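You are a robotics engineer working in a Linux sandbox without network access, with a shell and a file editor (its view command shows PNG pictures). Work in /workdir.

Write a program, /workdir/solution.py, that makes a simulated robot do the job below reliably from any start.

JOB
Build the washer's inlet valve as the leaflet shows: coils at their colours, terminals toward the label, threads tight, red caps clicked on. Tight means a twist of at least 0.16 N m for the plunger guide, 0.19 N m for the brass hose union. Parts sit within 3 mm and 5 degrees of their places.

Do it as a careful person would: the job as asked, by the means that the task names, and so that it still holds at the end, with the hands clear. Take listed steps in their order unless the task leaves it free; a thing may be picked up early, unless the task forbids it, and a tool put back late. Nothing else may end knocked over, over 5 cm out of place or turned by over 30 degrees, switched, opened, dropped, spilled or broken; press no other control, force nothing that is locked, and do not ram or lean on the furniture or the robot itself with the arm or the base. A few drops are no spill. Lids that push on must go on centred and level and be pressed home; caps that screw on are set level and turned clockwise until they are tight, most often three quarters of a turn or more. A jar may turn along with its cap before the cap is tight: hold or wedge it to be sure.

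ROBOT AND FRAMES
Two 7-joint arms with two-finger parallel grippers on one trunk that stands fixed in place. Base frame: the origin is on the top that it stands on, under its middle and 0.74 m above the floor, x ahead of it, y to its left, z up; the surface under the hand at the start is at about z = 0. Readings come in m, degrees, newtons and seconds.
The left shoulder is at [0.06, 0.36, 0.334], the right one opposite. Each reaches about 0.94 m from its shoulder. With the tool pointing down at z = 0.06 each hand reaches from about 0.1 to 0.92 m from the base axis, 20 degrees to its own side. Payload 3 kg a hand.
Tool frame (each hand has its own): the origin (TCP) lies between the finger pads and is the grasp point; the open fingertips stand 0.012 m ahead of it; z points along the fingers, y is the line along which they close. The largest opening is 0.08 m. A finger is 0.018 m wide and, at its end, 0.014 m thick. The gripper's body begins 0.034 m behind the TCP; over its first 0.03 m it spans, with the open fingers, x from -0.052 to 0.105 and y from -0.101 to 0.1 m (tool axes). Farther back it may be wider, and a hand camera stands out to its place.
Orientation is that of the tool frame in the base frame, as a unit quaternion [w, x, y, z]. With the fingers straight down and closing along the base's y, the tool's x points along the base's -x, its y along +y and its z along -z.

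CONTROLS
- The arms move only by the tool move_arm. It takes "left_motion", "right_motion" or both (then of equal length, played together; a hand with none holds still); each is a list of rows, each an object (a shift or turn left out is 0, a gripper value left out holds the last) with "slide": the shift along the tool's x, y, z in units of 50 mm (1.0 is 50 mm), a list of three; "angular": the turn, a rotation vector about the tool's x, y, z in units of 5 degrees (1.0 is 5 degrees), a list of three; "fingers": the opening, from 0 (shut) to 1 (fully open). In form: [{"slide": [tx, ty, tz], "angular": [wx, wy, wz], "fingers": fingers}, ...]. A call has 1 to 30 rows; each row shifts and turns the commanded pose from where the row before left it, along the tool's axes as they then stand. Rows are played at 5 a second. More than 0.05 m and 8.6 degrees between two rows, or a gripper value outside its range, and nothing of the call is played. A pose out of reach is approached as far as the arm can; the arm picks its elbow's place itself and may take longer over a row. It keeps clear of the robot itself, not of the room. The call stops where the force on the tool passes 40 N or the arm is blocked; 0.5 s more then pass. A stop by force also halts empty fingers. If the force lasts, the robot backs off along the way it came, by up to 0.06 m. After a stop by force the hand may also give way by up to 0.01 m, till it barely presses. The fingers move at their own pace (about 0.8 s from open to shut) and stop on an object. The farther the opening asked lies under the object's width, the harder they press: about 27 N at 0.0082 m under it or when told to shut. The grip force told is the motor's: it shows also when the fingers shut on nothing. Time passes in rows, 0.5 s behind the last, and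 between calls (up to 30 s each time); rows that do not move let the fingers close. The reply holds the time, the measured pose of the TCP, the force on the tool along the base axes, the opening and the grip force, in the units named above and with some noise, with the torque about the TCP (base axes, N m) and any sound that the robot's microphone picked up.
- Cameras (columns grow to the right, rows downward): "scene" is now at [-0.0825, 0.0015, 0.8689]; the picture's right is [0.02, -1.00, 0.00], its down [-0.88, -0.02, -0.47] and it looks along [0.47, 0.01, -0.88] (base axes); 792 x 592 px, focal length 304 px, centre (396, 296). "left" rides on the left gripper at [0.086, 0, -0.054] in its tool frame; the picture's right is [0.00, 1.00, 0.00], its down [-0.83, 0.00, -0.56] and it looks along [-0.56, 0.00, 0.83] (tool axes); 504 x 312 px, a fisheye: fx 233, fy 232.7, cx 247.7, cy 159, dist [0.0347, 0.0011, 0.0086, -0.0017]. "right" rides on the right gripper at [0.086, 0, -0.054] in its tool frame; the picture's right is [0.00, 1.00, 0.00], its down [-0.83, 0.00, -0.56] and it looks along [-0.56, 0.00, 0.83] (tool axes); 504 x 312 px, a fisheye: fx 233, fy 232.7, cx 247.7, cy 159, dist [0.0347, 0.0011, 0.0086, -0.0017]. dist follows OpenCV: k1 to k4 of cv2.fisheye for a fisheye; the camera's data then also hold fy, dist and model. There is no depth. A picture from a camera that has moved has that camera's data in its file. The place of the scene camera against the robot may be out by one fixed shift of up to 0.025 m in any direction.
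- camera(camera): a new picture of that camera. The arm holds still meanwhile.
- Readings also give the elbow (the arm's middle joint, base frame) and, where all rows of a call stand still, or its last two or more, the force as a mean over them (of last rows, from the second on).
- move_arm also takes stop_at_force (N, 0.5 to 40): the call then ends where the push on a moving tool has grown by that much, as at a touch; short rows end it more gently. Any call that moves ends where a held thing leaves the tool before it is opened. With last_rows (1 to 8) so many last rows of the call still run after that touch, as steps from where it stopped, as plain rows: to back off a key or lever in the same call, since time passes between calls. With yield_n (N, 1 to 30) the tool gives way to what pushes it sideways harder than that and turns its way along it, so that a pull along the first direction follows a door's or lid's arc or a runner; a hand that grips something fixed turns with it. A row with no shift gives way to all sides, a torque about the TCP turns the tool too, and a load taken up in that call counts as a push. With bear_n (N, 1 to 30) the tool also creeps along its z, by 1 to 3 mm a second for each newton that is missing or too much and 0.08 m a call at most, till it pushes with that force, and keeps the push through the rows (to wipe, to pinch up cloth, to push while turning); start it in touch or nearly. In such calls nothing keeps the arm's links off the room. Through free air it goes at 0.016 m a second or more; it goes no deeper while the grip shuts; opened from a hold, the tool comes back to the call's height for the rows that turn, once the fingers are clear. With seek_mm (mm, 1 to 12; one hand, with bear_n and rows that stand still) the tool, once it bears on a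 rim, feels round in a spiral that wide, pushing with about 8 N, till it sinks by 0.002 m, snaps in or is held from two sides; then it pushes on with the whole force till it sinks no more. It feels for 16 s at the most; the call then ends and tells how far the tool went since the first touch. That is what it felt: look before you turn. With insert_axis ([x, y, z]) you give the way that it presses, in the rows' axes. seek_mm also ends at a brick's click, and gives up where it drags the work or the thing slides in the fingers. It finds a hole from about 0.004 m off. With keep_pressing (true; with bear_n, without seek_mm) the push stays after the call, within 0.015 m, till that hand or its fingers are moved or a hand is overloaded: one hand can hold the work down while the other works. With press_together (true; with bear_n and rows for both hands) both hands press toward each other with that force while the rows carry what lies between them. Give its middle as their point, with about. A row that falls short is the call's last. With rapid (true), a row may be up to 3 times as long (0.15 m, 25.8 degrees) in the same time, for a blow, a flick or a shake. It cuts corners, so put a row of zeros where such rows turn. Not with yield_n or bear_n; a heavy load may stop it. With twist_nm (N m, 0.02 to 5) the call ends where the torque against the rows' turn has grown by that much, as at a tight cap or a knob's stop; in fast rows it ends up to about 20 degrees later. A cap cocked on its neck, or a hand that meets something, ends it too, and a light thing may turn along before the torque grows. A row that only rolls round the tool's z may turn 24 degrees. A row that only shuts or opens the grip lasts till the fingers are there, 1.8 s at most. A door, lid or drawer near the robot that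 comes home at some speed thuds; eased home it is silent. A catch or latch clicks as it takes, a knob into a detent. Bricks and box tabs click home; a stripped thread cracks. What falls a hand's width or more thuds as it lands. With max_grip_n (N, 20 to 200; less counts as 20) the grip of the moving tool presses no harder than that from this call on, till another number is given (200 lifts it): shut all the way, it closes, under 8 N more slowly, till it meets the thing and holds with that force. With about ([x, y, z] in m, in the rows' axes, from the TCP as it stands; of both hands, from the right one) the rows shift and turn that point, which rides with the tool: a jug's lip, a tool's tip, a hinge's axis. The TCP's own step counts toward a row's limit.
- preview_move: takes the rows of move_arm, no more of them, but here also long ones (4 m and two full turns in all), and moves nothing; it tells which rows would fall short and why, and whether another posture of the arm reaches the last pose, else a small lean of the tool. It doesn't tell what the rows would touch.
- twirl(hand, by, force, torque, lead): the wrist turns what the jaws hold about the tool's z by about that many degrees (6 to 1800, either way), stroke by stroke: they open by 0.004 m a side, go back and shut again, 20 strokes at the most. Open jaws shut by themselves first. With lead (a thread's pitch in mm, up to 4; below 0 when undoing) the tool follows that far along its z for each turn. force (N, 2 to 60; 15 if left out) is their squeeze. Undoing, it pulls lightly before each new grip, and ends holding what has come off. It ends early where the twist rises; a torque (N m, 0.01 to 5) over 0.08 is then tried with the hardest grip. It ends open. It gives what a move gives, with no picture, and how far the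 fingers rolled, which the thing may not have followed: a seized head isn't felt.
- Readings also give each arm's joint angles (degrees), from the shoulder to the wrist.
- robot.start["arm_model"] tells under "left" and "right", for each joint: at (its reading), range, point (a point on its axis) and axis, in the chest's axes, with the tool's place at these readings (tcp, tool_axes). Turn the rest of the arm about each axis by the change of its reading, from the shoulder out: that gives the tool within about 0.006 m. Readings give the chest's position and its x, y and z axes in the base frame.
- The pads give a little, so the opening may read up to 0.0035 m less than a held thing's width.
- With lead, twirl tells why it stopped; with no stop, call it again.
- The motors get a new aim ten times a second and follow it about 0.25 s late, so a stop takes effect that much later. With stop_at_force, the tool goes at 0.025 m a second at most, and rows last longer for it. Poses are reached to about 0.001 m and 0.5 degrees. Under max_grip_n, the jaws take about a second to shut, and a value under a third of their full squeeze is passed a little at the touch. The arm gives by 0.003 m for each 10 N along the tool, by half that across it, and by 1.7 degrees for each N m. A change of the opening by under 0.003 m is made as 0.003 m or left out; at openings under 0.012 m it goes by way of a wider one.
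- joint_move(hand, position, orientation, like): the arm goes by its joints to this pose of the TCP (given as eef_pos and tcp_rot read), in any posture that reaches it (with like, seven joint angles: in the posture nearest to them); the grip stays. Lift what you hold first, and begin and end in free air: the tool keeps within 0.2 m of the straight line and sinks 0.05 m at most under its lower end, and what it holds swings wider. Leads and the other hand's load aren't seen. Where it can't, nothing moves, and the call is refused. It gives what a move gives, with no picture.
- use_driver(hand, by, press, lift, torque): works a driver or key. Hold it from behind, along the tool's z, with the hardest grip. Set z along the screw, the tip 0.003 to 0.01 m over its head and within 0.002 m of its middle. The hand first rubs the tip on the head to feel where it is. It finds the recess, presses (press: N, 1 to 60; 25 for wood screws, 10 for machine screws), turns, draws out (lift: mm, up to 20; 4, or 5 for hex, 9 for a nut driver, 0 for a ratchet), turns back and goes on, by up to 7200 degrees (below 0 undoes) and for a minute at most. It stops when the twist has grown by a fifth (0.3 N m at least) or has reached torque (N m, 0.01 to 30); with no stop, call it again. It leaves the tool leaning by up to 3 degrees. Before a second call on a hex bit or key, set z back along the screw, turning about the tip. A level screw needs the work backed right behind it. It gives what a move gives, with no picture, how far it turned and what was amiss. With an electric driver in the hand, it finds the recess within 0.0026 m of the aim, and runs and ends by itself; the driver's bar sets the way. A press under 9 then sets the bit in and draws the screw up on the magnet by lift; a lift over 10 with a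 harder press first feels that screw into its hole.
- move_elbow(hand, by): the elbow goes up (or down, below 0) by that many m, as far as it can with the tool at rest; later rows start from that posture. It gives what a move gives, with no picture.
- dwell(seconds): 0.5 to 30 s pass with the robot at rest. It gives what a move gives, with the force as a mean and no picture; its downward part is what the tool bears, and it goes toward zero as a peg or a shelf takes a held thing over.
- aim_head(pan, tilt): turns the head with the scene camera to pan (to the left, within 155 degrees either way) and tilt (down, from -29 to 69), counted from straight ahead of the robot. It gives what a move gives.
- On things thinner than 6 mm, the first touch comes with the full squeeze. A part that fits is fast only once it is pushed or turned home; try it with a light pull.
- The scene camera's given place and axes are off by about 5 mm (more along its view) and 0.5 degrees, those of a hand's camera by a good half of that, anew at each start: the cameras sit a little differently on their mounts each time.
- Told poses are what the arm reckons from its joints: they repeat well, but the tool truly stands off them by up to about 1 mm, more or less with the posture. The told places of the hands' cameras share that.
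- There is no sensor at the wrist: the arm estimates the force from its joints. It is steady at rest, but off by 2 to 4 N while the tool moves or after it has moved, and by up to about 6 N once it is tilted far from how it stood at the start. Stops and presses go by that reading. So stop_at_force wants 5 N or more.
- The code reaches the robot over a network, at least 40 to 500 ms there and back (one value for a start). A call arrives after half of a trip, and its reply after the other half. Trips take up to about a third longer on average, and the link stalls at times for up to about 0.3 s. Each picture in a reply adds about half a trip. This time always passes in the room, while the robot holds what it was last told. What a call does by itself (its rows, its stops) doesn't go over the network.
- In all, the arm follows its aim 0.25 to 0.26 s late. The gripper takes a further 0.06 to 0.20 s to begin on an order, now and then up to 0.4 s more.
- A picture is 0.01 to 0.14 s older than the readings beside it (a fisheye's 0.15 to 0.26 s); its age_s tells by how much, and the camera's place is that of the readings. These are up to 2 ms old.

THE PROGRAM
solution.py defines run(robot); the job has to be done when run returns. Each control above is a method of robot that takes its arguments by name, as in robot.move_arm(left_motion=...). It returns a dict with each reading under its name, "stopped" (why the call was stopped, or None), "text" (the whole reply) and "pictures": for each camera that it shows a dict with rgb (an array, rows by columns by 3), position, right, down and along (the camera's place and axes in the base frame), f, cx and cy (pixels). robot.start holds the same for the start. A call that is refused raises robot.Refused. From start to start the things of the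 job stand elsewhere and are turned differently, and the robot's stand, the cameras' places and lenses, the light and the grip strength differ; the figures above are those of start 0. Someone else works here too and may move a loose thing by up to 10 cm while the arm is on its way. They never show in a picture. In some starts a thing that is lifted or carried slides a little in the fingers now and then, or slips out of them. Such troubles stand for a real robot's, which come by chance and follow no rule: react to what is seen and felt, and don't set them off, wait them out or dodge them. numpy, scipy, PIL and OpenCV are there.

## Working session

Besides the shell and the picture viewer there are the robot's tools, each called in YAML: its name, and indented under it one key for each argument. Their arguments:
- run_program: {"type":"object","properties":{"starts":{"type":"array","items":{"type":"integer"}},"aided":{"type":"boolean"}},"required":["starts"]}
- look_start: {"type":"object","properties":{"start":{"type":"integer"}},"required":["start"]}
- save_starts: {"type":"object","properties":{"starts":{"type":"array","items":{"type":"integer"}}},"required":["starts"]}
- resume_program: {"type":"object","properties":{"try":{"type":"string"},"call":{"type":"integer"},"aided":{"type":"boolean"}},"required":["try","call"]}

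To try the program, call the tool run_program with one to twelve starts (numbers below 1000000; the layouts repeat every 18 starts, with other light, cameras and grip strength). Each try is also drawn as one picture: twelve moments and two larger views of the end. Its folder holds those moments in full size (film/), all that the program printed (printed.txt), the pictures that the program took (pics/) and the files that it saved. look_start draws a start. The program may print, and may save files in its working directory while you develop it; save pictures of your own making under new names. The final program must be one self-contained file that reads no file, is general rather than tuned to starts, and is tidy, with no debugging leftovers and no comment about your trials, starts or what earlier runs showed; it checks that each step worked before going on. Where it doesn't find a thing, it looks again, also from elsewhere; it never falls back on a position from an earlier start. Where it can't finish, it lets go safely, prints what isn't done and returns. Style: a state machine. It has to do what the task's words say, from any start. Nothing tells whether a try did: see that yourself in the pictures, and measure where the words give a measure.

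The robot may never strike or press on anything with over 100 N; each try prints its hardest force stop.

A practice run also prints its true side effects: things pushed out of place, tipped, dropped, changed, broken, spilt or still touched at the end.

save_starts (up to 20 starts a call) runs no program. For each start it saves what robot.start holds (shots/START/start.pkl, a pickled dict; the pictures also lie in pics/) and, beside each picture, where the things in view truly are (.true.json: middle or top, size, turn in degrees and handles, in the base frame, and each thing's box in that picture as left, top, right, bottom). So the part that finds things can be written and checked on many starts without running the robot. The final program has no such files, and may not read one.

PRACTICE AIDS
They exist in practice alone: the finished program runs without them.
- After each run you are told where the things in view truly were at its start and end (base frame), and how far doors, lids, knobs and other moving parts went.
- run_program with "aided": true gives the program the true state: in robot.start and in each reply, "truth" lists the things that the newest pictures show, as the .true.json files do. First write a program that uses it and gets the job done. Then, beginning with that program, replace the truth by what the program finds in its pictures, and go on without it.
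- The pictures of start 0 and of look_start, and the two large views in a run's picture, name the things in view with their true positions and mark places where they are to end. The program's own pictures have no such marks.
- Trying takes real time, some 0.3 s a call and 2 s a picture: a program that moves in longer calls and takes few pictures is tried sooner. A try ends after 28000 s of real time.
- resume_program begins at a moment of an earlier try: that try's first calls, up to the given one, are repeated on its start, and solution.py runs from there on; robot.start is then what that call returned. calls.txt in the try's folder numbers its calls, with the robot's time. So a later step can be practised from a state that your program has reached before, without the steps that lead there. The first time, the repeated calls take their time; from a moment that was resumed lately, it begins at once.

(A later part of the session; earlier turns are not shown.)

```bash
cd /workdir; cat w/src/d_view.py w/src/e_room.py w/src/f_arm.py
```

```text
# ---------------------------------------------------------------- seeing

def ramp(value, zero, one):
    return np.clip((value - zero) / (one - zero), 0, 1)


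# The hue of each paint, its leeway, and the saturations between which it begins to count.
HUES = {'red': (-3, 16, 0.25, 0.5), 'orange': (-39, 14, 0.36, 0.55), 'brass': (-72, 11, 0.3, 0.48),
        'yellow': (-81, 12, 0.55, 0.85), 'green': (-148, 28, 0.12, 0.4), 'blue': (132, 28, 0.2, 0.45),
        'bench': (-60, 22, 0.04, 0.12), 'tray': (141, 35, 0.04, 0.1)}


class View:
    """A picture with its camera.

    mount is the camera's true pose in its told one, white is how it shows white; covers are things that block it."""

    def __init__(self, picture, mount=None, white=1.0, covers=()):
        axes = np.array([picture['right'], picture['down'], picture['along']], float).T
        self.told = shift(*np.array(picture['position']) * 1000)
        self.told[:3, :3] = Rotation.from_matrix(axes).as_matrix()
        self.remount(np.eye(4) if mount is None else mount)
        self.white, self.covers = white, list(covers)
        self.focal = np.array([picture['f'], picture.get('fy', picture['f'])])
        self.centre = np.array([picture['cx'], picture['cy']])
        self.dist = np.array(picture['dist']) if picture.get('model') == 'fisheye' else None
        self.range = 1200 if self.dist is None else 200
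        self.rgb = np.asarray(picture['rgb'])
        self.size = np.array(self.rgb.shape[1::-1])
        self._maps = {}

    def remount(self, mount):
        self.pose = self.told @ mount
        self.eye = self.pose[:3, 3]

    def rebalance(self, white):
        self.white, self._maps = white, {}

    def pixels(self, local):
        """Where points given in the camera's axes show."""
        off = np.hypot(local[..., 0], local[..., 1]) + 1e-9
        if self.dist is None:
            scale = 1 / np.maximum(local[..., 2], 1e-3)
        else:
            angle = np.arctan2(off, local[..., 2])
            scale = angle * (1 + angle ** 2 * np.polyval(self.dist[::-1], np.minimum(angle, 1.4) ** 2)) / off
        return local[..., :2] * scale[..., None] * self.focal + self.centre

    def project(self, points):
        return self.pixels((np.asarray(points, float) - self.eye) @ self.pose[:3, :3])

    def shows(self, pixels, border=3):
        inside = np.all((pixels >= border) & (pixels <= self.size - 1 - border), axis=-1)
        return inside if self.dist is None else inside & (length(pixels - self.centre) < 1.15 * self.focal[0])

    def map(self, name):
        """A picture derived from this one: 'tone', 'grain' or the likeness to a paint."""
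        if name not in self._maps:
            self._maps[name] = self._derive(name).astype(np.float32)
        return self._maps[name]

    def _derive(self, name):
        if name == 'rgb':
            return self.rgb
        if name == 'clear':
            mask = np.zeros(self.rgb.shape[:2], np.uint8)
            for corners in (solid for cover in self.covers for solid in cover.solids()):
                cv2.fillConvexPoly(mask, cv2.convexHull(np.round(self.project(corners)).astype(np.int32)), 1)
            return self.shows(np.dstack(np.indices(mask.shape)[::-1])) & (cv2.dilate(mask, np.ones((3, 3))) == 0)
        if name == 'tone':
            return np.log(cv2.GaussianBlur(self.rgb.astype(np.float32), (0, 0), 0.6) + 25)
        if name == 'grain':
            gx, gy = (cv2.Scharr(self.map('tone'), cv2.CV_32F, *order, scale=1 / 32) for order in ((1, 0), (0, 1)))
            xx, yy, xy = (cv2.GaussianBlur((a * b).mean(2), (0, 0), 0.6) for a, b in ((gx, gx), (gy, gy), (gx, gy)))
            return np.dstack([xx - yy, 2 * xy]) / (xx + yy + 0.025 ** 2)[..., None]
        if name == 'plain':
            return ramp(length(self.map('grain')), 0.75, 0.35)
        if name == 'lighter':
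            tone = self.map('tone').mean(2)
            return tone - cv2.GaussianBlur(tone, (0, 0), 15)
        if name == 'light':
            return ramp(self.map('lighter'), -0.1, 0.25)
        if name == 'dark':
            return ramp(self.map('lighter'), 0.1, -0.25)
        if name == 'glint':
            red = self.map('tone')[..., 0]
            return ramp(cv2.dilate(red - cv2.medianBlur(red, 5), np.ones((3, 3))), 0.04, 0.15)
        if name == 'chroma':
            logs = np.log(cv2.GaussianBlur(self.rgb.astype(np.float32), (0, 0), 0.9) / self.white + 10)
            return logs[..., ::2] - logs[..., 1:2]
        chroma = self.map('chroma')
        if name == 'grey':
            return ramp(length(chroma - (-0.03, 0.05)), 0.16, 0.07)
        if name == 'dull':
            return ramp(length(chroma), 0.45, 0.25)
        if name == 'bright':
            return self.map('grey') * self.map('light')
        hue, leeway, pale, full = HUES[name]
        off = wrap(np.degrees(np.arctan2(chroma[..., 1], chroma[..., 0])) - hue)
        return ramp(np.abs(off), 1.6 * leeway, 0.6 * leeway) * ramp(length(chroma), pale, full)

    def discount(self, things):
        """Wipes out the edges of things that are known, so that they are not taken for those of another."""
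        known = np.zeros(self.rgb.shape[:2], np.uint8)
        for thing in things:
            rows, pixels, normals = self.edges(thing, [other for other in things if other is not thing])
            reach = 0.6 * thing.shape.spacing * self.focal[0] / length(apply(thing.pose, rows[:, :3]) - self.eye)
            along = normals[:, ::-1] * (1, -1) * reach[:, None]
            strokes = np.stack([pixels - along, pixels + along], axis=1)[self.shows(pixels)]
            cv2.polylines(known, np.round(strokes).astype(np.int32), False, 1, 2)
        self.map('grain')[known > 0] = 0
        return self

    def sample(self, name, pixels):
        count = pixels.size // 2
        table = np.zeros((count // 512 + 1, 512, 2), np.float32)
        table.reshape(-1, 2)[:count] = pixels.reshape(-1, 2)
        values = cv2.remap(self.map(name), table, None, cv2.INTER_LINEAR)
        return values.reshape(-1, *values.shape[2:])[:count].reshape(pixels.shape[:-1] + values.shape[2:])

    def visible(self, thing, rows, others=()):
        """The rows (points first) of a thing that show, with their pixels."""
        rows = rows[~thing.shape.hides(rows[:, :3], apply(inverse(thing.pose), self.eye))]
        for other in others:
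            rows = rows[~other.hides(apply(thing.pose, rows[:, :3]), self.eye)]
        return rows, self.project(apply(thing.pose, rows[:, :3]))

    def edges(self, thing, others=()):
        """The visible edge rows of a thing, with their pixels and their normals in the picture."""
        rows, pixels = self.visible(thing, thing.shape.outline(apply(inverse(thing.pose), self.eye)), others)
        along = self.project(apply(thing.pose, rows[:, :3] + 0.1 * rows[:, 3:6])) - pixels
        return rows, pixels, along[:, ::-1] * (1, -1) / (length(along)[:, None] + 1e-9)

    def match(self, thing, others=(), offsets=np.zeros((1, 2))):
        """How well a thing's edges and paints agree with the picture when moved by each offset in pixels.

        Gives the scores, from 0 to 1, and the share of the thing that the others and the covers leave in sight."""
        rows, pixels, normals = self.edges(thing, others)
        if len(rows) < 8:
            return np.zeros((2, len(offsets)))
        share = len(rows) / len(self.visible(thing, thing.shape.outline(apply(inverse(thing.pose), self.eye)))[0])

        def mean(name, at, factors=None):
            some = np.s_[::1 + len(at) // (40 if factors is None else 100)]
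            spots = offsets[:, None] + at[some]
            values = self.sample(name, spots)
            values = values if factors is None else np.einsum('npk,pk->np', values, factors[some])
            clear = self.sample('clear', spots)
            return (values * clear).sum(1) / (clear.sum(1) + 1e-3), clear.mean(1)

        doubled = np.column_stack([normals[:, 0] ** 2 - normals[:, 1] ** 2, 2 * normals[:, 0] * normals[:, 1]])
        edge, clear = mean('grain', pixels, doubled)
        skin, spots = self.visible(thing, thing.shape.skin[thing.shape.skin[:, 3] >= 0], others)
        paints = [mean(thing.shape.paints[int(number)], spots[skin[:, 3] == number]) for number in np.unique(skin[:, 3])]
        paint = np.prod([0.1 + 0.9 * (1 - (1 - value) * (seen > 0.1)) for value, seen in paints], axis=0)
        return np.maximum(edge, 0) * paint ** (1 / max(len(paints), 1)), share * clear

    def trace(self, thing, others, reach):
        """Pairs each edge point of a thing with the picture's edge within reach pixels across it.

        Gives the edge rows, the pixels found, the normals and a weight for each."""
        rows, pixels, normals = self.edges(thing, others)
        rows, pixels, normals = (array[self.shows(pixels)] for array in (rows, pixels, normals))
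        if not len(rows):
            return rows, pixels, normals, np.zeros(0)
        steps = np.arange(-np.ceil(reach) - 1, np.ceil(reach) + 1.1, 0.5)
        across = pixels[:, None] + steps[:, None] * normals[:, None]
        along = 0.7 * normals[:, None, ::-1] * (1, -1)
        colour = sum(self.sample('rgb', across + side * along) for side in (-1, 0, 1)) / 3
        slope = length(colour[:, 2:] - colour[:, :-2])
        before, here, after = slope[:, :-2], slope[:, 1:-1], slope[:, 2:]
        offset = steps[2:-2] + 0.25 * np.clip((before - after) / np.minimum(before - 2 * here + after, -1e-6), -1, 1)
        contrast = here / (colour.mean((1, 2))[:, None] + 25)
        merit = np.sqrt(contrast) * np.exp(-(offset / reach) ** 2) * (here >= before) * (here >= after)
        best = np.arange(len(rows)), merit.argmax(1)
        weight = (merit[best] > 0) * contrast[best] ** 2 / (contrast[best] ** 2 + 0.1 ** 2)
        return rows, pixels + offset[best][:, None] * normals, normals, weight


def fit(thing, views, spread, others=(), reaches=(3, 2, 1.2, 1.2), pivot=None, mount=None, seeds=None):
    """Moves a thing onto its edges in the views.

    spread tells how far it is likely to be off along and about the axes of pivot, or else of the base. With mount, the
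    camera's mount is fitted too, and given back. seeds are the thing as each view alone shows it: the first edges are
    taken from them."""
    spread = np.concatenate([spread, [3, 3, 4, 0.4, 0.4, 0.4] if mount is not None else np.zeros(6)])
    free, step = np.flatnonzero(spread), np.zeros(12)
    start, pivot = thing.pose, shift(*thing.pose[:3, 3]) if pivot is None else pivot

    def place(step):
        thing.pose = pivot @ nudge(step[:6]) @ inverse(pivot) @ start
        if mount is not None:
            for view in views:
                view.remount(mount @ nudge(step[6:]))

    def errors(step):
        place(step)
        return np.concatenate([np.sum((view.project(apply(thing.pose, rows[:, :3])) - found) * normals, axis=1)
                               for view, (rows, found, normals, _) in zip(views, traces)])

    for reach in reaches:
        traces = [view.trace(seed, [*others, *view.covers], 1.5 if seeds else reach)
                  for view, seed in zip(views, seeds or itertools.repeat(thing))]
        seeds = None
        weight = np.concatenate([trace[3] for trace in traces])
        error = errors(step)
        slopes = np.column_stack([(errors(step + 0.01 * np.eye(12)[k]) - error) / 0.01 for k in free])
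        change = np.zeros(len(free))
        for _ in range(6):
            weighted = slopes.T * weight / (1 + ((error + slopes @ change) / (0.5 * reach)) ** 2)
            change = -np.linalg.solve(weighted @ slopes + np.diag(spread[free] ** -2.0),
                                      weighted @ error + step[free] / spread[free] ** 2)
        step[free] += change
        place(step)
    return None if mount is None else mount @ nudge(step[6:])


def grid(low, high, step):
    """Level points between two corners."""
    return np.dstack(np.meshgrid(*(np.arange(a, b + step / 2, step) for a, b in zip(low, high)), 0.0)).reshape(-1, 3)


def scan(views, shape, turned, places, others=()):
    """Scores a shape that is turned so at each of the places. Near views count for more."""
    total, weights = np.zeros((2, len(places)))
    middle = apply(turned, shape.middle)
    painted = apply(turned, shape.skin[shape.skin[:, 3] == (0 if shape.paints else -1), :3])
    for view in views:
        pixels, distance = view.project(places + middle), length(places + middle - view.eye)
        seen = np.flatnonzero(view.shows(pixels, 6) & (distance < 2 * view.range))
        if not len(seen):
            continue
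        probes = view.project(places[seen, None] + painted[np.linspace(0, len(painted) - 1, 6).astype(int)])
        likely = seen[view.sample(shape.paints[0], probes).max(1) > 0.2] if shape.paints else seen
        score, sight = np.zeros((2, len(places)))
        sight[seen] = view.sample('clear', probes).mean(1)
        cells = np.floor((pixels[likely] - pixels[seen].mean(0)) / 24 + 0.5) @ (1, 1000)
        for cell in np.unique(cells):
            group = likely[cells == cell]
            centre = places[group].mean(0)
            score[group], sight[group] = view.match(Thing(shape, shift(*centre) @ turned), others,
                                                    pixels[group] - view.project(centre + middle))
        weight = sight ** 2 * (distance / view.range) ** -3
        total += weight * score
        weights += weight
    return total / (weights + 0.05)


def rate(views, thing, others=()):
    """How well the views show a thing where it is."""
    return scan(views, thing.shape, attitude(thing.pose), thing.pose[None, :3, 3], others)[0]


def rate_edges(views, thing, others=()):
    return rate(views, Thing(thing.shape.bare, thing.pose), others)


def fit_height(thing, views, rises, others=()):
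    """Moves a thing up by that one of the rises at which it shows best, if it does so clearly."""
    scores = [rate(views, Thing(thing.shape, shift(z=rise) @ thing.pose), others) for rise in (0, *rises)]
    say('   rises', np.round(100 * np.array(scores)).astype(int)) if max(scores) > 1.15 * scores[0] else None  #DBG
    if max(scores) > 1.25 * scores[0] + 0.06:
        thing.pose = shift(z=(0, *rises)[np.argmax(scores)]) @ thing.pose


def is_gone(view, thing, others):
    """Whether a thing should show plainly, and doesn't."""
    scores, sight = view.match(thing, others, grid((-5, -5), (5, 5), 1)[:, :2])
    say('   neighbour', thing.kind.name, scores.max(), sight.min()) if sight.min() > 0.8 and scores.max() < 0.2 else None  #DBG
    return sight.min() > 0.8 and scores.max() < 0.1


def spot(views, shape, attitudes, places, count=1, others=(), twins=(np.eye(4),), spread=None):
    """The likeliest poses of a shape that stands at one of the places, as pairs of a score and a thing.

    twins are the turns of the shape that leave it looking nearly the same."""
    scores = np.array([scan(views, shape, turned, places, others) for turned in attitudes])
    found = []
    while len(found) < count and scores.size and scores.max() > 0:
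        which, where = np.unravel_index(scores.argmax(), scores.shape)
        things = [Thing(shape, shift(*places[where]) @ attitudes[which] @ twin) for twin in twins]
        middle = things[0].middle
        near = [view for view in views if view.shows(view.project(middle)) and length(middle - view.eye) < 2 * view.range]
        for thing in things:
            fit(thing, near, spread or (1.5, 1.5, 0, 0, 0, 6 * (len(attitudes) > 1)), others, (2.5, 1.5, 1.2), shift(*middle))
        found.append(max(((rate(near, thing, others), thing) for thing in things), key=lambda pair: pair[0]))
        scores[:, length(places - places[where]) < 12] = 0
    return sorted(found, key=lambda pair: -pair[0])


# ---------------------------------------------------------------- room to move

DOWN = turn('y', 180)
LENS = np.array([86.0, 0.0, -54.0])
GAZE = np.array([-0.46, 0.0, 0.88])      # toward the middle of what the hand's camera sees past the fingers
TALLEST = 270.0


def tool_pose(point, yaw=0.0, tilt=0.0):
    """The tool pointing down; a positive tilt swings the fingers toward the side of the hand's camera."""
    return shift(*point) @ turn('z', yaw) @ turn('y', tilt) @ DOWN


def viewpoint(target, distance, yaw, tilt):
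    pose = tool_pose((0, 0, 0), yaw, tilt)
    return shift(*target - apply(pose, LENS + distance * GAZE)) @ pose


def fingers_shape(opening):
    shape = Shape(1.0)
    for side in (-1, 1):
        for inner, outer, z in ((0, 14.5, (3, 12)), (0, 17, (-5, 3)), (5, 21.5, (-14, -5)), (8, 27, (-34, -14))):
            shape.box((-9, 9), sorted(side * (opening / 2 + np.array([inner, outer]))), z, edges=None)
    return shape


def palm_shape():
    shape = Shape(2.0)
    for x, y, z in (((-20, 20), 102, (-60, -34)), ((-30, 30), 102, (-110, -60)), ((-52, -20), 18, (-90, -45)),
                    ((70, 105), 13, (-80, -46)), ((20, 80), 9, (-100, -66))):
        shape.box(x, (-y, y), z, edges=None)
    return shape.cone((64, 52), (-240, -110), rims=())


PALM = palm_shape().skin[:, :3]


@functools.lru_cache(maxsize=None)
def finger_points(opening):
    return fingers_shape(opening).skin[:, :3]


class Relief:
    """The height of the ground and of the things on it, on a grid of 1 mm."""
    ORIGIN, SIZE = np.array([-20, -1050]), (800, 2100)
    GROWTH = np.ones((3, 3), np.uint8), cv2.getStructuringElement(cv2.MORPH_CROSS, (3, 3))

    def __init__(self, ground, things):
        self.grids, self.rooms = [(10 * np.broadcast_to(ground, self.SIZE)).astype(np.int16)], {}
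        for corners in (solid for thing in things for solid in thing.solids()):
            cells = np.round((corners[:, :2] - self.ORIGIN)[:, ::-1] * 16).astype(np.int32)
            low = np.maximum(cells.min(0) // 16, 0)
            high = np.maximum(cells.max(0) // 16 + 2, 0)
            window = self.grids[0][low[1]:high[1], low[0]:high[0]]
            if window.size:
                raised = np.zeros(window.shape, np.int16)
                cv2.fillConvexPoly(raised, cv2.convexHull(cells - 16 * low), int(10 * corners[:, 2].max()), shift=4)
                np.maximum(window, raised, out=window)

    @classmethod
    def points(cls, step):
        """The middles of cells of that size, on the bench."""
        x, y = np.mgrid[:cls.SIZE[0]:step, :cls.SIZE[1]:step] + (step - 1) / 2
        return np.dstack([x + cls.ORIGIN[0], y + cls.ORIGIN[1], 0 * x])

    def height(self, points, margin=0):
        """The greatest height within margin of each point."""
        while len(self.grids) <= margin:
            self.grids.append(cv2.dilate(self.grids[-1], self.GROWTH[len(self.grids) % 2]))
        cells = np.clip(np.round(points[..., :2] - self.ORIGIN).astype(int), 0, np.array(self.SIZE) - 1)
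        return self.grids[margin][cells[..., 0], cells[..., 1]] / 10

    def gap(self, points, margin=0):
        """How far the points could sink before one of them touches."""
        return np.min(points[..., 2] - self.height(points, margin))

    def room(self, pose, opening):
        """From 0 where the hand would touch something to 6 where it has plenty of room."""
        key = (np.round(pose, 2).tobytes(), round(opening))
        if key not in self.rooms:
            palm, fingers = apply(pose, PALM), apply(pose, finger_points(round(opening)))
            self.rooms[key] = next((margin for margin in range(6) if self.gap(fingers, margin) < 0.3
                                    or self.gap(palm, 2 + 2 * margin) < 2 + margin), 6)
        return self.rooms[key]


# ---------------------------------------------------------------- the arms

class Trouble(Exception):
    """A step did not go as planned."""


class Dropped(Trouble):
    """The part has left the fingers."""


class Arm:
    NEAREST, FARTHEST = 213, 705      # how near to the shoulder and how far from it the wrist's middle gets
    WRIST = np.array([0.0, 0.0, -207.0])

    def __init__(self, robot, side):
        self.robot, self.side = robot, side
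        self.sign = 1 if side == 'left' else -1
        self.shoulder = np.array([60.0, 360.0 * self.sign])
        self.parking = tool_pose((330, 620 * self.sign, 330), 40 * self.sign)
        self.reading = robot.start
        self.mount, self.white, self.valve = None, 1.0, None      # known once its camera is calibrated
        self.barred, self.heard = [], ''                          # poses that it did not reach, sounds since its last grip

    def call(self, control, **arguments):
        """Gives why the call was stopped, or None."""
        self.reading = getattr(self.robot, control)(**arguments)
        self.heard += str(self.reading.get('heard') or '')
        say('   STOP', control, [k for k in arguments], self.reading['stopped'], self.reading[self.side + '_wrist_force']) if self.reading['stopped'] and ('40' in self.reading['stopped'] or not {'stop_at_force', 'twist_nm', 'seek_mm'} & set(arguments)) else None  #DBG
        if 'left the tool' in (self.reading['stopped'] or ''):
            raise Dropped('the part slipped out of the fingers')
        return self.reading['stopped']

    @property
    def pose(self):
        w, x, y, z = self.reading[f'{self.side}_tcp_rot']
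        pose = shift(*np.array(self.reading[f'{self.side}_eef_pos']) * 1000)
        pose[:3, :3] = Rotation.from_quat([x, y, z, w]).as_matrix()
        return pose

    @property
    def opening(self):
        return self.reading[f'{self.side}_gripper_width'] * 1000

    @property
    def holding(self):
        return self.reading[f'{self.side}_grasp_force'] > 0.6

    def look(self):
        picture = self.robot.camera(camera=self.side)['pictures'][self.side]
        return View(picture, self.mount, self.white, [Thing(fingers_shape(self.opening), self.pose)])

    def spoke(self, pose):
        """The level way from the shoulder to the wrist."""
        return apply(pose, self.WRIST)[:2] - self.shoulder

    def span(self, pose):
        """The distance from the shoulder to the wrist's middle, which lies 88 mm off the tool's axis."""
        way = pose[:3, :3].T @ (apply(pose, self.WRIST) - (*self.shoulder, 334))
        return np.hypot(length(way[:2]) - 88, way[2])

    def easy_yaw(self, point):
        """The yaw at which the last joint is in the middle of its range."""
        return heading(point[:2] - self.shoulder) - 45 * self.sign

    def split(self, pose):
        """A pose's yaw, counted the way the last joint can turn, and its lean as a rotation vector."""
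        _, _, z, w = Rotation.from_matrix((pose @ DOWN)[:3, :3]).as_quat()
        middle = self.easy_yaw(apply(pose, self.WRIST))
        yaw = middle + wrap(np.degrees(2 * np.arctan2(z, w)) - middle)
        return yaw, rotation_vector(turn('z', -yaw) @ pose @ DOWN)

    def strain(self, pose):
        """From 0 for an easy pose to 1 at the limit of what the arm is likely to reach."""
        if any(apart(pose, other) < 12 and np.abs(pose - other)[:3, :3].max() < 0.15 for other in self.barred):
            return np.inf
        wrist, spoke = apply(pose, self.WRIST), self.spoke(pose)
        mast = length(self.shoulder + spoke * np.clip(-self.shoulder @ spoke / (spoke @ spoke), 0, 1))
        neighbour = length(np.array([wrist[:2], pose[:2, 3]]) - self.shoulder * (1, -1)).min()
        return max(0, (abs(self.split(pose)[0] - self.easy_yaw(wrist)) - 100) / 50, (197 - mast) / 35, (235 - neighbour) / 40,
                   1 + max(self.NEAREST - self.span(pose), self.span(pose) - self.FARTHEST) / 50)

    def line(self, start, goal, step=45.0, angle=8.4):
        """The poses along the straight way from start to goal."""
        (yaw0, lean0), (yaw1, lean1) = self.split(start), self.split(goal)
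        way = goal[:3, 3] - start[:3, 3]
        count = int(np.ceil(max(1e-3, length(way) / step, (abs(yaw1 - yaw0) + length(lean1 - lean0)) / angle)))
        return [shift(*start[:3, 3] + share * way) @ turn('z', yaw0 + share * (yaw1 - yaw0))
                @ nudge([0, 0, 0, *lean0 + share * (lean1 - lean0)]) @ DOWN
                for share in np.arange(1, count + 1) / count]

    def route(self, start, goal, relief, points):
        """Up, across and down to goal, so that the points, which ride with the tool, pass low over everything."""
        poses = [start, *self.line(start, goal, 12, 4)]
        steps = np.arange(len(poses))
        for _ in range(3):
            for step, pose in enumerate(poses):
                spoke = self.spoke(pose)
                out = np.clip(self.NEAREST + 35 - self.span(pose), 0, 5 * min(step, steps[-1] - step))
                poses[step] = shift(*spoke * out / length(spoke)) @ pose
            need = np.array([pose[2, 3] + max(0, 12 - relief.gap(apply(pose, points), 9)) for pose in poses])
            need = np.max(need - 12 * np.maximum(np.abs(steps[:, None] - steps) - 1, 0), axis=1)
            need = np.minimum(np.maximum.accumulate(need), np.maximum.accumulate(need[::-1])[::-1])
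            poses = [shift(z=height - pose[2, 3]) @ pose for pose, height in zip(poses, need)]
        way = [start]
        for stop in (poses[0], *poses[:-1:2], poses[-1], poses[-1], goal, goal, goal):
            way += self.line(way[-1], stop, 35)
        return way[1:]

    def rows(self, poses):
        steps = [inverse(last) @ pose for last, pose in zip([self.pose, *poses], poses)]
        return [{'slide': (step[:3, 3] / 50).tolist(), 'angular': (rotation_vector(step) / 5).tolist()} for step in steps]

    def reaches(self, *routes):
        some = [pose for route in routes for pose in (*route[:-1:1 + len(route) // (25 // len(routes))], route[-1])]
        reply = self.robot.preview_move(**{f'{self.side}_motion': self.rows(some)})
        say('   preview', len(some), reply['text'][:230]) if 'every row is in reach' not in reply else None  #DBG
        return 'every row is in reach' in reply

    def follow(self, poses, **options):
        """Plays the poses. Gives why it was stopped, or None."""
        rows = self.rows(poses)
        for first in range(0, len(rows), 30):
            if self.call('move_arm', **{f'{self.side}_motion': rows[first:first + 30]}, **options):
                break
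        return self.reading['stopped']

    def go(self, poses):
        """Plays a way through free air."""
        for way in (poses, poses[-1:] * 3):
            if self.follow(way) or not 2 < length(self.pose[:3, 3] - poses[-1][:3, 3]) < 20:
                break
        if self.reading['stopped'] or length(self.pose[:3, 3] - poses[-1][:3, 3]) > 4:
            say('   go', self.reading['stopped'], six(poses[-1], self.pose), self.reading[f'{self.side}_joint angles'])  #DBG
            raise Trouble(f'the {self.side} hand did not get where it was sent')

    def step(self, goal, step=6):
        """Goes a short way straight to goal, and settles there."""
        self.go([*self.line(self.pose, goal, step, 7), goal, goal])

    def rise(self, height):
        self.step(shift(z=height) @ self.pose)

    def lift(self, height):
        """Rises gently. Gives whether what it holds came along."""
        return not self.follow(self.line(self.pose, shift(z=height) @ self.pose, 5), stop_at_force=15)

    def lower(self, goal, step=1.0, force=7):
        """Goes slowly straight down onto goal. Gives whether it touched something."""
        over = shift(z=self.pose[2, 3] - goal[2, 3]) @ goal
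        return bool(self.follow(self.line(self.pose, over) + self.line(over, goal, step), stop_at_force=force))

    def press(self, force, **options):
        """Bears straight down with a force."""
        axis = (self.pose[:3, :3].T @ -UP).tolist()
        self.follow([self.pose] * 10, bear_n=force, insert_axis=axis, **options)

    def fingers(self, opening, force=200):
        self.heard = ''
        self.call('move_arm', **{f'{self.side}_motion': [{'fingers': float(np.clip(opening / 80, 0, 1))}]}, max_grip_n=force)

    def screw(self, angle, step, **options):
        """Turns clockwise along the thread. Gives why it was stopped, or None."""
        return self.follow([self.pose @ shift(z=PITCH * roll / 360) @ turn('z', roll) for roll in range(step, angle + 1, step)], **options)

    @property
    def crooked(self):
        return abs(self.reading[f'{self.side}_joint angles'][2]) > 25

    def straighten(self):
        """Brings the elbow back over the line from the shoulder to the wrist. The hand has to be high in free air."""
        swing = heading(self.spoke(self.pose))
        self.call('joint_move', hand=self.side, position=list(self.reading[f'{self.side}_eef_pos']),
                  orientation=list(self.reading[f'{self.side}_tcp_rot']),
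                  like=[-swing, 0, 0, 125, 0, 55, self.split(self.pose)[0] - swing])
        say('   straightened', self.reading[f'{self.side}_joint angles'])  #DBG
```

```bash
cd /workdir; cat w/src/g_find.py w/src/h_bench.py
```

```text
# ---------------------------------------------------------------- finding things

def find_valve(view, low, high, step, yaws):
    """The likeliest pose of the valve between two corners of the bench, with its score."""
    places = grid(low, high, step)
    scores = np.array([scan([view], VALVE, turn('z', yaw), places) for yaw in yaws])
    which, where = np.unravel_index(scores.argmax(), scores.shape)
    return scores[which, where], Thing(VALVE, shift(*places[where]) @ turn('z', yaws[which]))


def label_white(views, valve):
    """How the views show the white of the valve's label."""
    points = np.array([[-88, side * y, 12.3] for side in (-1, 1) for y in range(70, 105, 3)], float)
    colours = np.vstack([view.sample('rgb', pixels[view.shows(pixels)])
                         for view in views for pixels in [view.visible(valve, points, view.covers)[1]]])
    return np.median(colours / (colours.mean(1, keepdims=True) + 1e-6), 0)


def seat_colours(views, valve):
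    """The colours of the dots at the three seats, or None if they are not plain to see."""
    patches = [[(-18.1, y + dy, z) for dy in range(-5, 6) for z in range(18, 33)] if y else
               [(x, dy, 30.1) for x in range(-38, -23) for dy in range(-5, 6)] for y in SEAT_Y]

    def likeness(patch, colour):
        shown = [view.sample(colour, pixels) * view.sample('clear', pixels)
                 for view in views for pixels in [view.visible(valve, np.array(patch, float))[1]]]
        return max(np.sort(values)[-20:].sum() / 20 for values in shown)

    table = np.array([[likeness(patch, colour) for colour in COLOURS] for patch in patches])
    say('   dots', (table * 100).round().tolist())  #DBG
    ranked = sorted((np.prod(table[range(3), order] + 0.05), order) for order in itertools.permutations(range(3)))
    return [COLOURS[number] for number in ranked[-1][1]] if ranked[-1][0] > 4 * ranked[-2][0] else None


def wall(valve, foot):
    """The heights of the leaflet, which leans back from a line so far behind the valve."""
    return np.clip(1.7 * (apply(inverse(valve.pose), Relief.points(1))[..., 0] - foot), 0, TALLEST)


def map_bench(views, valve, known):
    """Gives the trays, and the ground's heights: whatever is not bare bench, a tray or known is taken to be tall."""
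    points = Relief.points(2)
    bench, tray, weights = np.zeros((3, *points.shape[:2]), np.float32)
    for view in views:
        distance = length(points - view.eye)
        near = distance < 480
        likeness = np.zeros_like(bench)
        pixels, raised = view.project(points[near]), view.project(points[near] + 8 * UP)
        likeness[near] = view.sample('bench', pixels) * view.sample('clear', pixels)
        bench = np.maximum(bench, cv2.blur(likeness, (3, 3)))
        weight = view.sample('clear', raised) * (distance[near] / 200) ** -4
        tray[near] += view.sample('tray', raised) * weight
        weights[near] += weight

    def patches(mask):
        mask = cv2.morphologyEx(mask.astype(np.uint8), cv2.MORPH_OPEN, np.ones((3, 3)))
        count, labels, stats, _ = cv2.connectedComponentsWithStats(mask)
        return [labels == number for number in sorted(range(1, count), key=lambda n: -stats[n, cv2.CC_STAT_AREA])[:6]]

    trays = []
    for patch in patches(tray > 0.4 * weights + 1e-3):
        middle, size, yaw = cv2.minAreaRect(points[patch][:, :2].astype(np.float32))
        if 2000 < patch.sum() and max(size) < 400 and length(middle - valve.pose[:2, 3]) < 400:
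            long = size[0] > size[1]
            trays.append(Thing(tray_shape(max(size) / 2 + 1, min(size) / 2 + 1), shift(*middle) @ turn('z', yaw + 90 * (not long))))
    free = patches((bench > 0.4) | (Relief(0, [valve, *trays, *known]).height(points, 12) > 0))[0]
    rise = 3.4 * cv2.distanceTransform((~free).astype(np.uint8), cv2.DIST_L2, 5)
    local = apply(inverse(valve.pose), points)
    behind = local[~free & (local[..., 0] > 150) & (np.abs(local[..., 1]) < 100), 0]
    ground = cv2.resize(np.minimum(rise, TALLEST), Relief.SIZE[::-1])
    return trays, np.maximum(ground, wall(valve, behind.min(initial=300)))


def find_parts(views, kinds, places, others):
    """Finds upright parts of the kinds listed. A site that looks like several kinds goes to the one that needs it most."""
    finds = []
    for kind in dict.fromkeys(kinds):
        attitudes = [turn('z', yaw) for yaw in np.arange(0, 360 / kind.sides, 10)] if kind.sides else [np.eye(4)]
        found = spot(views, kind.shape, attitudes, places, kinds.count(kind) + (1 if kind.sides else 6), others, kind.twins)
        finds += [(score / kind.least, Part(kind.shape, thing.pose, kind)) for score, thing in found]
        say('  ', kind.name, *(f'{score:.2f}@{thing.pose[0, 3]:.0f},{thing.pose[1, 3]:.0f}' for score, thing in found[:4]))  #DBG
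    finds = sorted((find for find in finds if find[0] > 1), key=lambda find: find[0])
    merits, parts = np.zeros((len(kinds), len(finds))), {}
    for merit, part in finds:
        site = max(number for number, (_, other) in enumerate(finds) if length(other.middle[:2] - part.middle[:2]) < 16)
        for row in (row for row, kind in enumerate(kinds) if kind is part.kind):
            merits[row, site], parts[row, site] = np.log(merit), part
    return [parts[pair] for pair in zip(*linear_sum_assignment(merits, maximize=True)) if pair in parts]


def lies(kind):
    """The poses in which a part may rest on level ground, with its middle over the origin."""
    shape, tilts = FALLEN[kind]
    poses = []
    for turned in [turn('y', tilt) for tilt in tilts] + [turn('x', 90)] * (kind.sides == 4):
        step = 6 if kind is BAR else 12 if kind.sides or 10 < lean(turned) < 170 else 360
        alike = kind is PLUNGER or (kind is BAR and lean(turned) < 1)
        turned = shift(*-apply(turned, shape.middle)[:2], -apply(turned, shape.skin[:, :3])[:, 2].min()) @ turned
        poses += [turn('z', yaw) @ turned for yaw in range(0, 180 if alike else 360, step)]
    return poses


def find_stray(views, kind, attitudes, places, others, count=1):
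    """The likeliest poses of a part that may rest in any way at one of the places, as pairs of a score and a thing."""
    return spot(views, FALLEN[kind][0], attitudes, places, count, others, spread=(2, 2, 2, 5, 5, 8))


def settle(thing, kind):
    """The part that a thing is: upright if it nearly is, and if round, with its y axis level."""
    axis = thing.pose[:3, 2] * (-1 if kind is PLUNGER and thing.pose[2, 2] < 0 else 1)
    tilt = np.degrees(np.arccos(np.clip(axis[2], -1, 1)))
    if tilt < 8:
        turned = turn('z', heading(thing.pose[:, 0]) * bool(kind.sides))
    else:
        turned = attitude(thing.pose) if kind.sides else turn('z', heading(axis)) @ turn('y', tilt)
    return Part(kind.shape if tilt < 8 else thing.shape, shift(*thing.middle - apply(turned, thing.shape.middle)) @ turned, kind)


# ---------------------------------------------------------------- the workplace

ROOM_COSTS = (np.inf, 200, 80, 40, 20, 8, 0)


def grip_pose(kind, yaw, tilt=0.0, deeper=0.0):
    """The tool's pose in the frame of an upright part, with the middle of the pads on its axis."""
    height = kind.tips - deeper + 12 * np.cos(np.radians(tilt)) + 9 * abs(np.sin(np.radians(tilt)))
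    pose = tool_pose((0, 0, height), yaw, tilt)
    return shift(*-3.5 * pose[:2, 2]) @ pose


@dataclass(eq=False)
class Plan:
    """A way to take a part to a target, which may be a place on the valve.

    grip is the tool's pose in the part's frame, width the part's between the fingers, play what the open fingers leave
    on each side of it, and aside the hand's offset before it shuts."""
    cost: float
    part: Part
    grip: np.ndarray
    width: float
    aside: float = 0
    play: float = 5
    arm: Arm = None
    target: np.ndarray = None
    place: Part = None

    @property
    def opening(self):
        return self.width + 2 * (self.play + abs(self.aside))

    @property
    def take(self):
        return self.part.pose @ self.grip @ shift(y=self.aside)


def effort(arm, pose, opening, relief):
    """What it costs an arm to come down to a pose."""
    cramp = ROOM_COSTS[relief.room(pose, opening)]
    strain = max(arm.strain(pose), arm.strain(shift(z=40) @ pose)) if np.isfinite(cramp) else np.inf
    return 60 * strain ** 2 + cramp if strain < 1 else np.inf


def exact_grips(part):
    """The ways to take a part that are exact enough to fit it."""
    kind = part.kind
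    if not part.upright:
        return []
    if kind is BAR:
        return [Plan(8 * tilt + 2 * abs(aside) + abs(along), part, shift(y=along) @ grip_pose(kind, yaw, tilt), kind.width, aside)
                for yaw in (90, 270) for tilt in (0, 12) for aside in (0, 7, -7, 14, -14, 20, -20) for along in (0, 29, -29)]
    if kind.sides:
        return [Plan(8 * tilt, part, grip_pose(kind, yaw, tilt, 0 if yaw % 180 else 4), kind.width)
                for yaw in range(0, 360, 90) for tilt in (0, 12)]
    return [Plan(2 * tilt, part, grip_pose(kind, yaw, tilt, tilt / 30), kind.width)
            for yaw in range(0, 360, 15) for tilt in (0, 12, 22, 32, 40, 47)]


def rough_grips(part):
    """The ways to take a part, however it lies, that are good enough to move it."""
    kind, body, plans = part.kind, Relief(0, [part]), []
    lying, height = 20 < lean(part.pose) < 160, kind.shape.height
    if kind.sides or lying:
        axes = [0] if kind is BAR else [0, 1] if kind.sides else [1]
        yaws = [heading(part.pose[:, axis]) + side for axis in axes if abs(part.pose[2, axis]) < 0.6 for side in (90, -90)]
    else:
        yaws = range(0, 360, 30)
    top = min(kind.tips + 6.5, height - 4)
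    points = ([(0, y, 2.5) for y in (0, 29, -29, 80, -80)] if kind is BAR else
              [(0, 0, z) for z in (top, top + 3, *(np.arange(-3, height + 6, 6) if lying and not kind.sides else ()))])
    holds = [(4 * length(np.subtract(point, points[0])) ** 0.75, yaw, point, kind.width) for yaw in yaws for point in points]
    if lying and kind is not BAR and abs(part.pose[2, 2]) < 0.3:
        holds += [(100 + 10 * abs(off), heading(part.pose[:, 2]) + side, (0, off, height / 2), height)
                  for side in (90, -90) for off in (0, 5, -5)[:1 if kind.sides else 3]]
    for (cost, yaw, point, size), tilt, depth in itertools.product(holds, (-28, -20, -10, 0, 12, 22, 32, 40, 47), (3.5, 6.5, 9.5, 12)):
        take = tool_pose(apply(part.pose, point), yaw, tilt) @ shift(z=-depth)
        x, y, z = apply(inverse(take), part.skin).T
        width = 2 * np.abs(y[(np.abs(x) < 10) & (z < 12.5)]).max(initial=0)
        if size - 3 < width < 62 and body.gap(apply(take, PALM), 3) > 1:
            cost += abs(tilt) + 8 * depth + 10 * min(abs(width - size), 12)
            plans += [Plan(cost + more, part, inverse(part.pose) @ take, width, play=play) for more, play in ((0, 5), (100, 1.5))]
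    return plans


def turnings(plan):
    """How a part can be put down on the origin by tilting the hand, as pairs of a cost and its pose.

    It had best come to stand; else it is put down as it lay, or on its side if it was upside down."""
    kind, before = plan.part.kind, lean(plan.part.pose)
    tilt = np.degrees(np.arcsin(plan.take[2, 0]))
    for more in {0, before, -before} | ({47 - tilt, 55 - tilt, 62 - tilt} if before > 40 else set()):
        turned = attitude(plan.take @ turn('y', more) @ inverse(plan.grip))
        after, skin = lean(turned), apply(turned, plan.part.shape.skin[:, :3])
        turned = shift(*-skin.mean(0)[:2], -skin[:, 2].min()) @ turned
        lift = max(0, 5.5 - apply(turned @ plan.grip, PALM)[:, 2].min(), 1 - apply(turned @ plan.grip, finger_points(30))[:, 2].min())
        stands = after < (9 if kind is PLUNGER else 35 if kind is BAR else 24)
        if -29 < tilt + more < 63 and lift < 10 and (stands or not more or (before > 135 and after < 110)):
            yield 8 * lift + (4 * after if stands else 500 + 3 * after), shift(z=lift) @ turned


class Bench:
    """What the robot knows of its workplace, and the moves that depend on it. One arm works while the other is parked."""

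    def __init__(self, robot):
        self.arms = [Arm(robot, 'right'), Arm(robot, 'left')]
        self.arm, self.valve, self.ground = None, None, TALLEST
        self.trays, self.stands, self.loose, self.fitted = [], [], [], []
        self.views = []

    def others(self, but=None):
        """The things that may hide another."""
        return [thing for thing in (self.valve, *self.fitted, *self.loose) if thing and thing is not but]

    def relief(self, but=None):
        return Relief(self.ground, [*self.others(but), *self.trays, *self.stands])

    def route(self, arm, start, goal, load=np.zeros((0, 3))):
        return arm.route(start, goal, self.relief(), np.vstack([PALM, finger_points(round(arm.opening)), load]))

    def straighten(self, arm):
        """Takes a hand high up and untwists its arm there."""
        high = shift(z=max(0, TALLEST + 70 - arm.pose[2, 3])) @ arm.pose
        arm.follow(arm.line(arm.pose, high))
        if arm.pose[2, 3] > TALLEST + 50:
            arm.straighten()

    def travel(self, arm, goal, load=np.zeros((0, 3))):
        """Takes a hand, and the points of its load, over everything to goal."""
        if not arm.reaches(self.route(arm, arm.pose, goal, load)):
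            if arm.crooked:
                self.straighten(arm)
            if not arm.reaches(self.route(arm, arm.pose, goal, load)):
                arm.barred.append(goal)
                raise Trouble(f'the {arm.side} hand does not reach there')
        arm.go(self.route(arm, arm.pose, goal, load))

    def rehearse(self, plan):
        """Whether the arm reaches both ends of a plan. An end that it does not reach is barred from later plans."""
        arm, ends = plan.arm, (plan.take, plan.target @ plan.grip)
        self.use(arm)
        load = apply(inverse(plan.grip), plan.part.shape.skin[:, :3])
        carry = self.route(arm, *ends, load)
        for _ in range(2):
            fetch = self.route(arm, arm.pose, ends[0])
            if arm.reaches(fetch, carry):
                return True
            if not arm.crooked:
                break
            self.straighten(arm)
        arm.barred.append(ends[arm.reaches(fetch)])
        return False

    def park(self, arm):
        if length(arm.pose[:3, 3] - arm.parking[:3, 3]) > 20:
            self.travel(arm, arm.parking)
        if arm.crooked:
            arm.straighten()

    def able(self):
        """The arms that can work on the valve."""
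        return [arm for arm in self.arms if arm.strain(tool_pose(self.valve.pose[:3, 3], arm.easy_yaw(self.valve.pose[:, 3]))) < 0.9]

    def use(self, arm):
        if arm is not self.arm:
            for other in self.arms:
                if other is not arm:
                    self.park(other)
            self.arm = arm
        if arm.mount is None:
            self.calibrate(arm)

    def calibrate(self, arm):
        """Looks at the valve from five sides, and fits both its pose and the mount of the hand's camera."""
        views, seeds, guess = [], [], self.valve.pose
        arm.fingers(80)
        for offset, roll in (((0, 0, 200), -130), ((10, 45, 160), -65), ((20, -45, 160), 0), ((40, 0, 160), 65), ((-10, 0, 150), 130)):
            point = apply(guess, offset)
            self.travel(arm, tool_pose(point, arm.easy_yaw(point) + roll * arm.sign * -1))
            view, reach = arm.look(), 16 if seeds else 45
            yaws = heading(guess[:, 0]) + np.array([-3, 0, 3] if seeds else [-8, -4, 0, 4, 8])
            score, seed = find_valve(view, guess[:2, 3] - reach, guess[:2, 3] + reach, 1.5, yaws)
            say('   valve view', score, seed.pose[:2, 3])  #DBG
            if score > 0.2:
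                guess = seed.pose
                fit(seed, [view], [3, 3, 3, 0.5, 0.5, 2], reaches=(5, 4, 3, 2, 1.5))
                views.append(view)
                seeds.append(seed)
        if len(views) < 4:
            raise Trouble(f'the {arm.side} hand does not see the valve')
        valve = Thing(VALVE, guess)
        arm.mount = fit(valve, views, [5, 5, 0, 0, 0, 2], self.fitted, (20, 3, 2, 1.2, 1.2), mount=np.eye(4), seeds=seeds)
        arm.valve, arm.white = valve.pose, label_white(views, valve)
        for view in views:
            view.rebalance(arm.white)
        if not self.views:
            self.valve = valve
        self.views += views
        say('calibrated', arm.side, valve.pose[:2, 3], heading(valve.pose[:, 0]), six(np.eye(4), arm.mount))  #DBG

    def look_at(self, target, distance, yaw=0.0, tilt=0.0, unlike=()):
        """A picture of a point, taken as nearly as may be at that yaw and tilt, and from elsewhere than the views in unlike."""
        relief, options = self.relief(), []
        for turned, tilted, more in itertools.product(range(-180, 180, 15), (0, 15, 30, 50), (0, 40, 80)):
            pose = viewpoint(target, distance + more, yaw + turned, tilted)
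            if relief.room(shift(z=-12) @ pose, 80) == 6:
                spacing = min((length((apply(pose, LENS) - view.eye)[:2]) for view in unlike), default=distance) / distance
                cost = abs(turned) + 2 * abs(tilted - tilt) + more + 400 * max(0, 0.6 - spacing)
                options += [(cost + 150 * arm.strain(pose) + 250 * (arm is not self.arm), arm, pose)
                            for arm in self.able() if arm.strain(pose) < 0.8]
        for _, arm, pose in sorted(options, key=lambda option: option[0])[:8]:
            self.use(arm)
            if arm.opening < 70:
                arm.fingers(80)
            with contextlib.suppress(Trouble):
                self.travel(arm, pose)
                return [arm.look()]
        return []

    def look_round(self, target, distance, yaws):
        views = []
        for yaw in yaws:
            views += self.look_at(target, distance, yaw, unlike=views)
        return views

    def surface(self, centre, radius, step):
        """The points round a centre on which a stray part might rest."""
        points = centre * (1, 1, 0) + grid((-radius, -radius), (radius, radius), step)
        points = points[(length((points - centre)[:, :2]) <= radius) & (np.abs(apply(inverse(self.valve.pose), points)[:, 1]) < 430)]
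        rests, holders = ([stand for stand in self.stands if stand.shape is shape] for shape in (RESTS, HOLDER))
        points[:, 2] = Relief(0, [self.valve, *self.trays, *rests, *self.fitted]).height(points)
        return points[Relief(self.ground, self.loose + holders).height(points, 4) < 3]

    def stroke(self, arm, grip, opening, angle):
        """The grip, turned about its axis to where the hand has the most room for a clockwise stroke."""
        relief, poses = self.relief(), [grip @ turn('z', roll) for roll in range(0, 360, 10)]
        costs = [ROOM_COSTS[relief.room(pose, opening)] + 100 * arm.strain(pose) ** 2 for pose in poses]
        totals = sum(np.roll(costs, -step) for step in range(angle // 10 + 1))
        if not np.isfinite(totals.min()):
            raise Trouble('the hand has no room to turn')
        return poses[totals.argmin()]

    def plan(self, ways, targets, relief, onward=None):
        """The easiest of the ways to take a part to a target, or None.

        targets gives the pairs of a cost and a pose for a way, the cheapest first; onward the cost of going on from there."""
        plans = [replace(way, arm=arm, cost=way.cost + 25 * (arm is not self.arm) + effort(arm, way.take, way.opening, relief))
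                 for arm in self.able() for way in ways]
        best, least = None, np.inf
        for plan in sorted(plans, key=lambda plan: plan.cost):
            if plan.cost >= least:
                break
            yaw = plan.arm.split(plan.take)[0]
            for extra, target in targets(plan):
                cost, put = plan.cost + extra + 0.05 * abs(yaw - plan.arm.split(plan.arm.pose)[0]), target @ plan.grip
                if cost >= least:
                    break
                cost += abs(plan.arm.split(put)[0] - yaw) * (0.05 + 0.01 * min(180 - lean(put), 40))
                if cost < least:
                    cost += effort(plan.arm, put, plan.width + 6, relief)
                if cost < least and onward:
                    cost += onward(target)
                if cost < least:
                    best, least = replace(plan, cost=cost, target=target), cost
        return best

    def resting_poses(self, part, turned, relief):
        """Where a part that is turned so has room on the bench or a tray, as pairs of a cost and a pose."""
        valve, fine = self.valve.pose, part.kind is BAR
        places, front = apply(valve, grid((-240, -400), (150, 400), 12 if fine else 20)), apply(valve, (-150, 0, 0))
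        places[:, 2] = relief.height(places)
        places, found = places[np.isin(places[:, 2], (0, TRAY_FLOOR))], []
        for yaw in range(0, 360, 15 if fine else 30):
            pose = turn('z', yaw + heading(valve[:, 1]) - heading(turned[:, 1])) @ turned
            outline = places[:, None] + apply(pose, part.shape.skin[::5, :3])
            level = (relief.height(outline, 14).max(1) == places[:, 2]) & (relief.height(outline).min(1) == places[:, 2])
            found += [(0.25 * length(place - front), place, pose) for place in places[level]]
        found.sort(key=lambda spot: spot[0])
        return [(cost, shift(*place) @ pose) for cost, place, pose in found[:300] + found[300::13]]

    def shunt(self, part, fitting):
        """A plan that sets a part down where fitting finds a plan for it, or else where it can be stood up."""
        kind, relief, spots, known = part.kind, self.relief(part), {}, {}
        ways = exact_grips(part) + rough_grips(part)
        raising = [way for way in ways if any(lean(turned) < 40 for _, turned in turnings(way))]

        def targets(plan):
            found = []
            for cost, turned in turnings(plan):
                key = tuple(np.round(turned[2], 2))
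                if key not in spots:
                    spots[key] = self.resting_poses(part, turned, relief)
                found += [(cost + more, pose) for more, pose in spots[key]]
            return sorted(found, key=lambda pair: pair[0])

        def from_standing(x, y, yaw):
            plan = fitting(Part(kind.shape, shift(x, y, relief.height(np.array([x, y]))) @ turn('z', yaw), kind))
            return plan.cost if plan else np.inf

        @functools.lru_cache(maxsize=None)
        def raises(way, arm):
            return any(lean(pose) < 40 and effort(arm, pose @ way.grip, way.width + 6, relief) < 200 and np.isfinite(onward(pose))
                       for _, pose in targets(way))

        def from_lying(pose):
            return 0 if lean(part.pose) > 135 or any(effort(arm, pose @ way.grip, way.opening, relief) < 90 and raises(way, arm)
                                                     for way in raising for arm in self.able()) else np.inf

        def onward(pose):
            stands, middle = lean(pose) < 40, np.round(apply(pose, (0, 0, part.shape.middle[2]))[:2] / 4) * 4
            key = (stands, *middle, round(heading(pose[:, 1]) - 90) * (kind.sides > 0 or not stands))
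            if key not in known:
                known[key] = from_standing(*key[1:]) if stands else from_lying(pose)
            return known[key]

        return self.plan(ways, targets, relief, onward)
```

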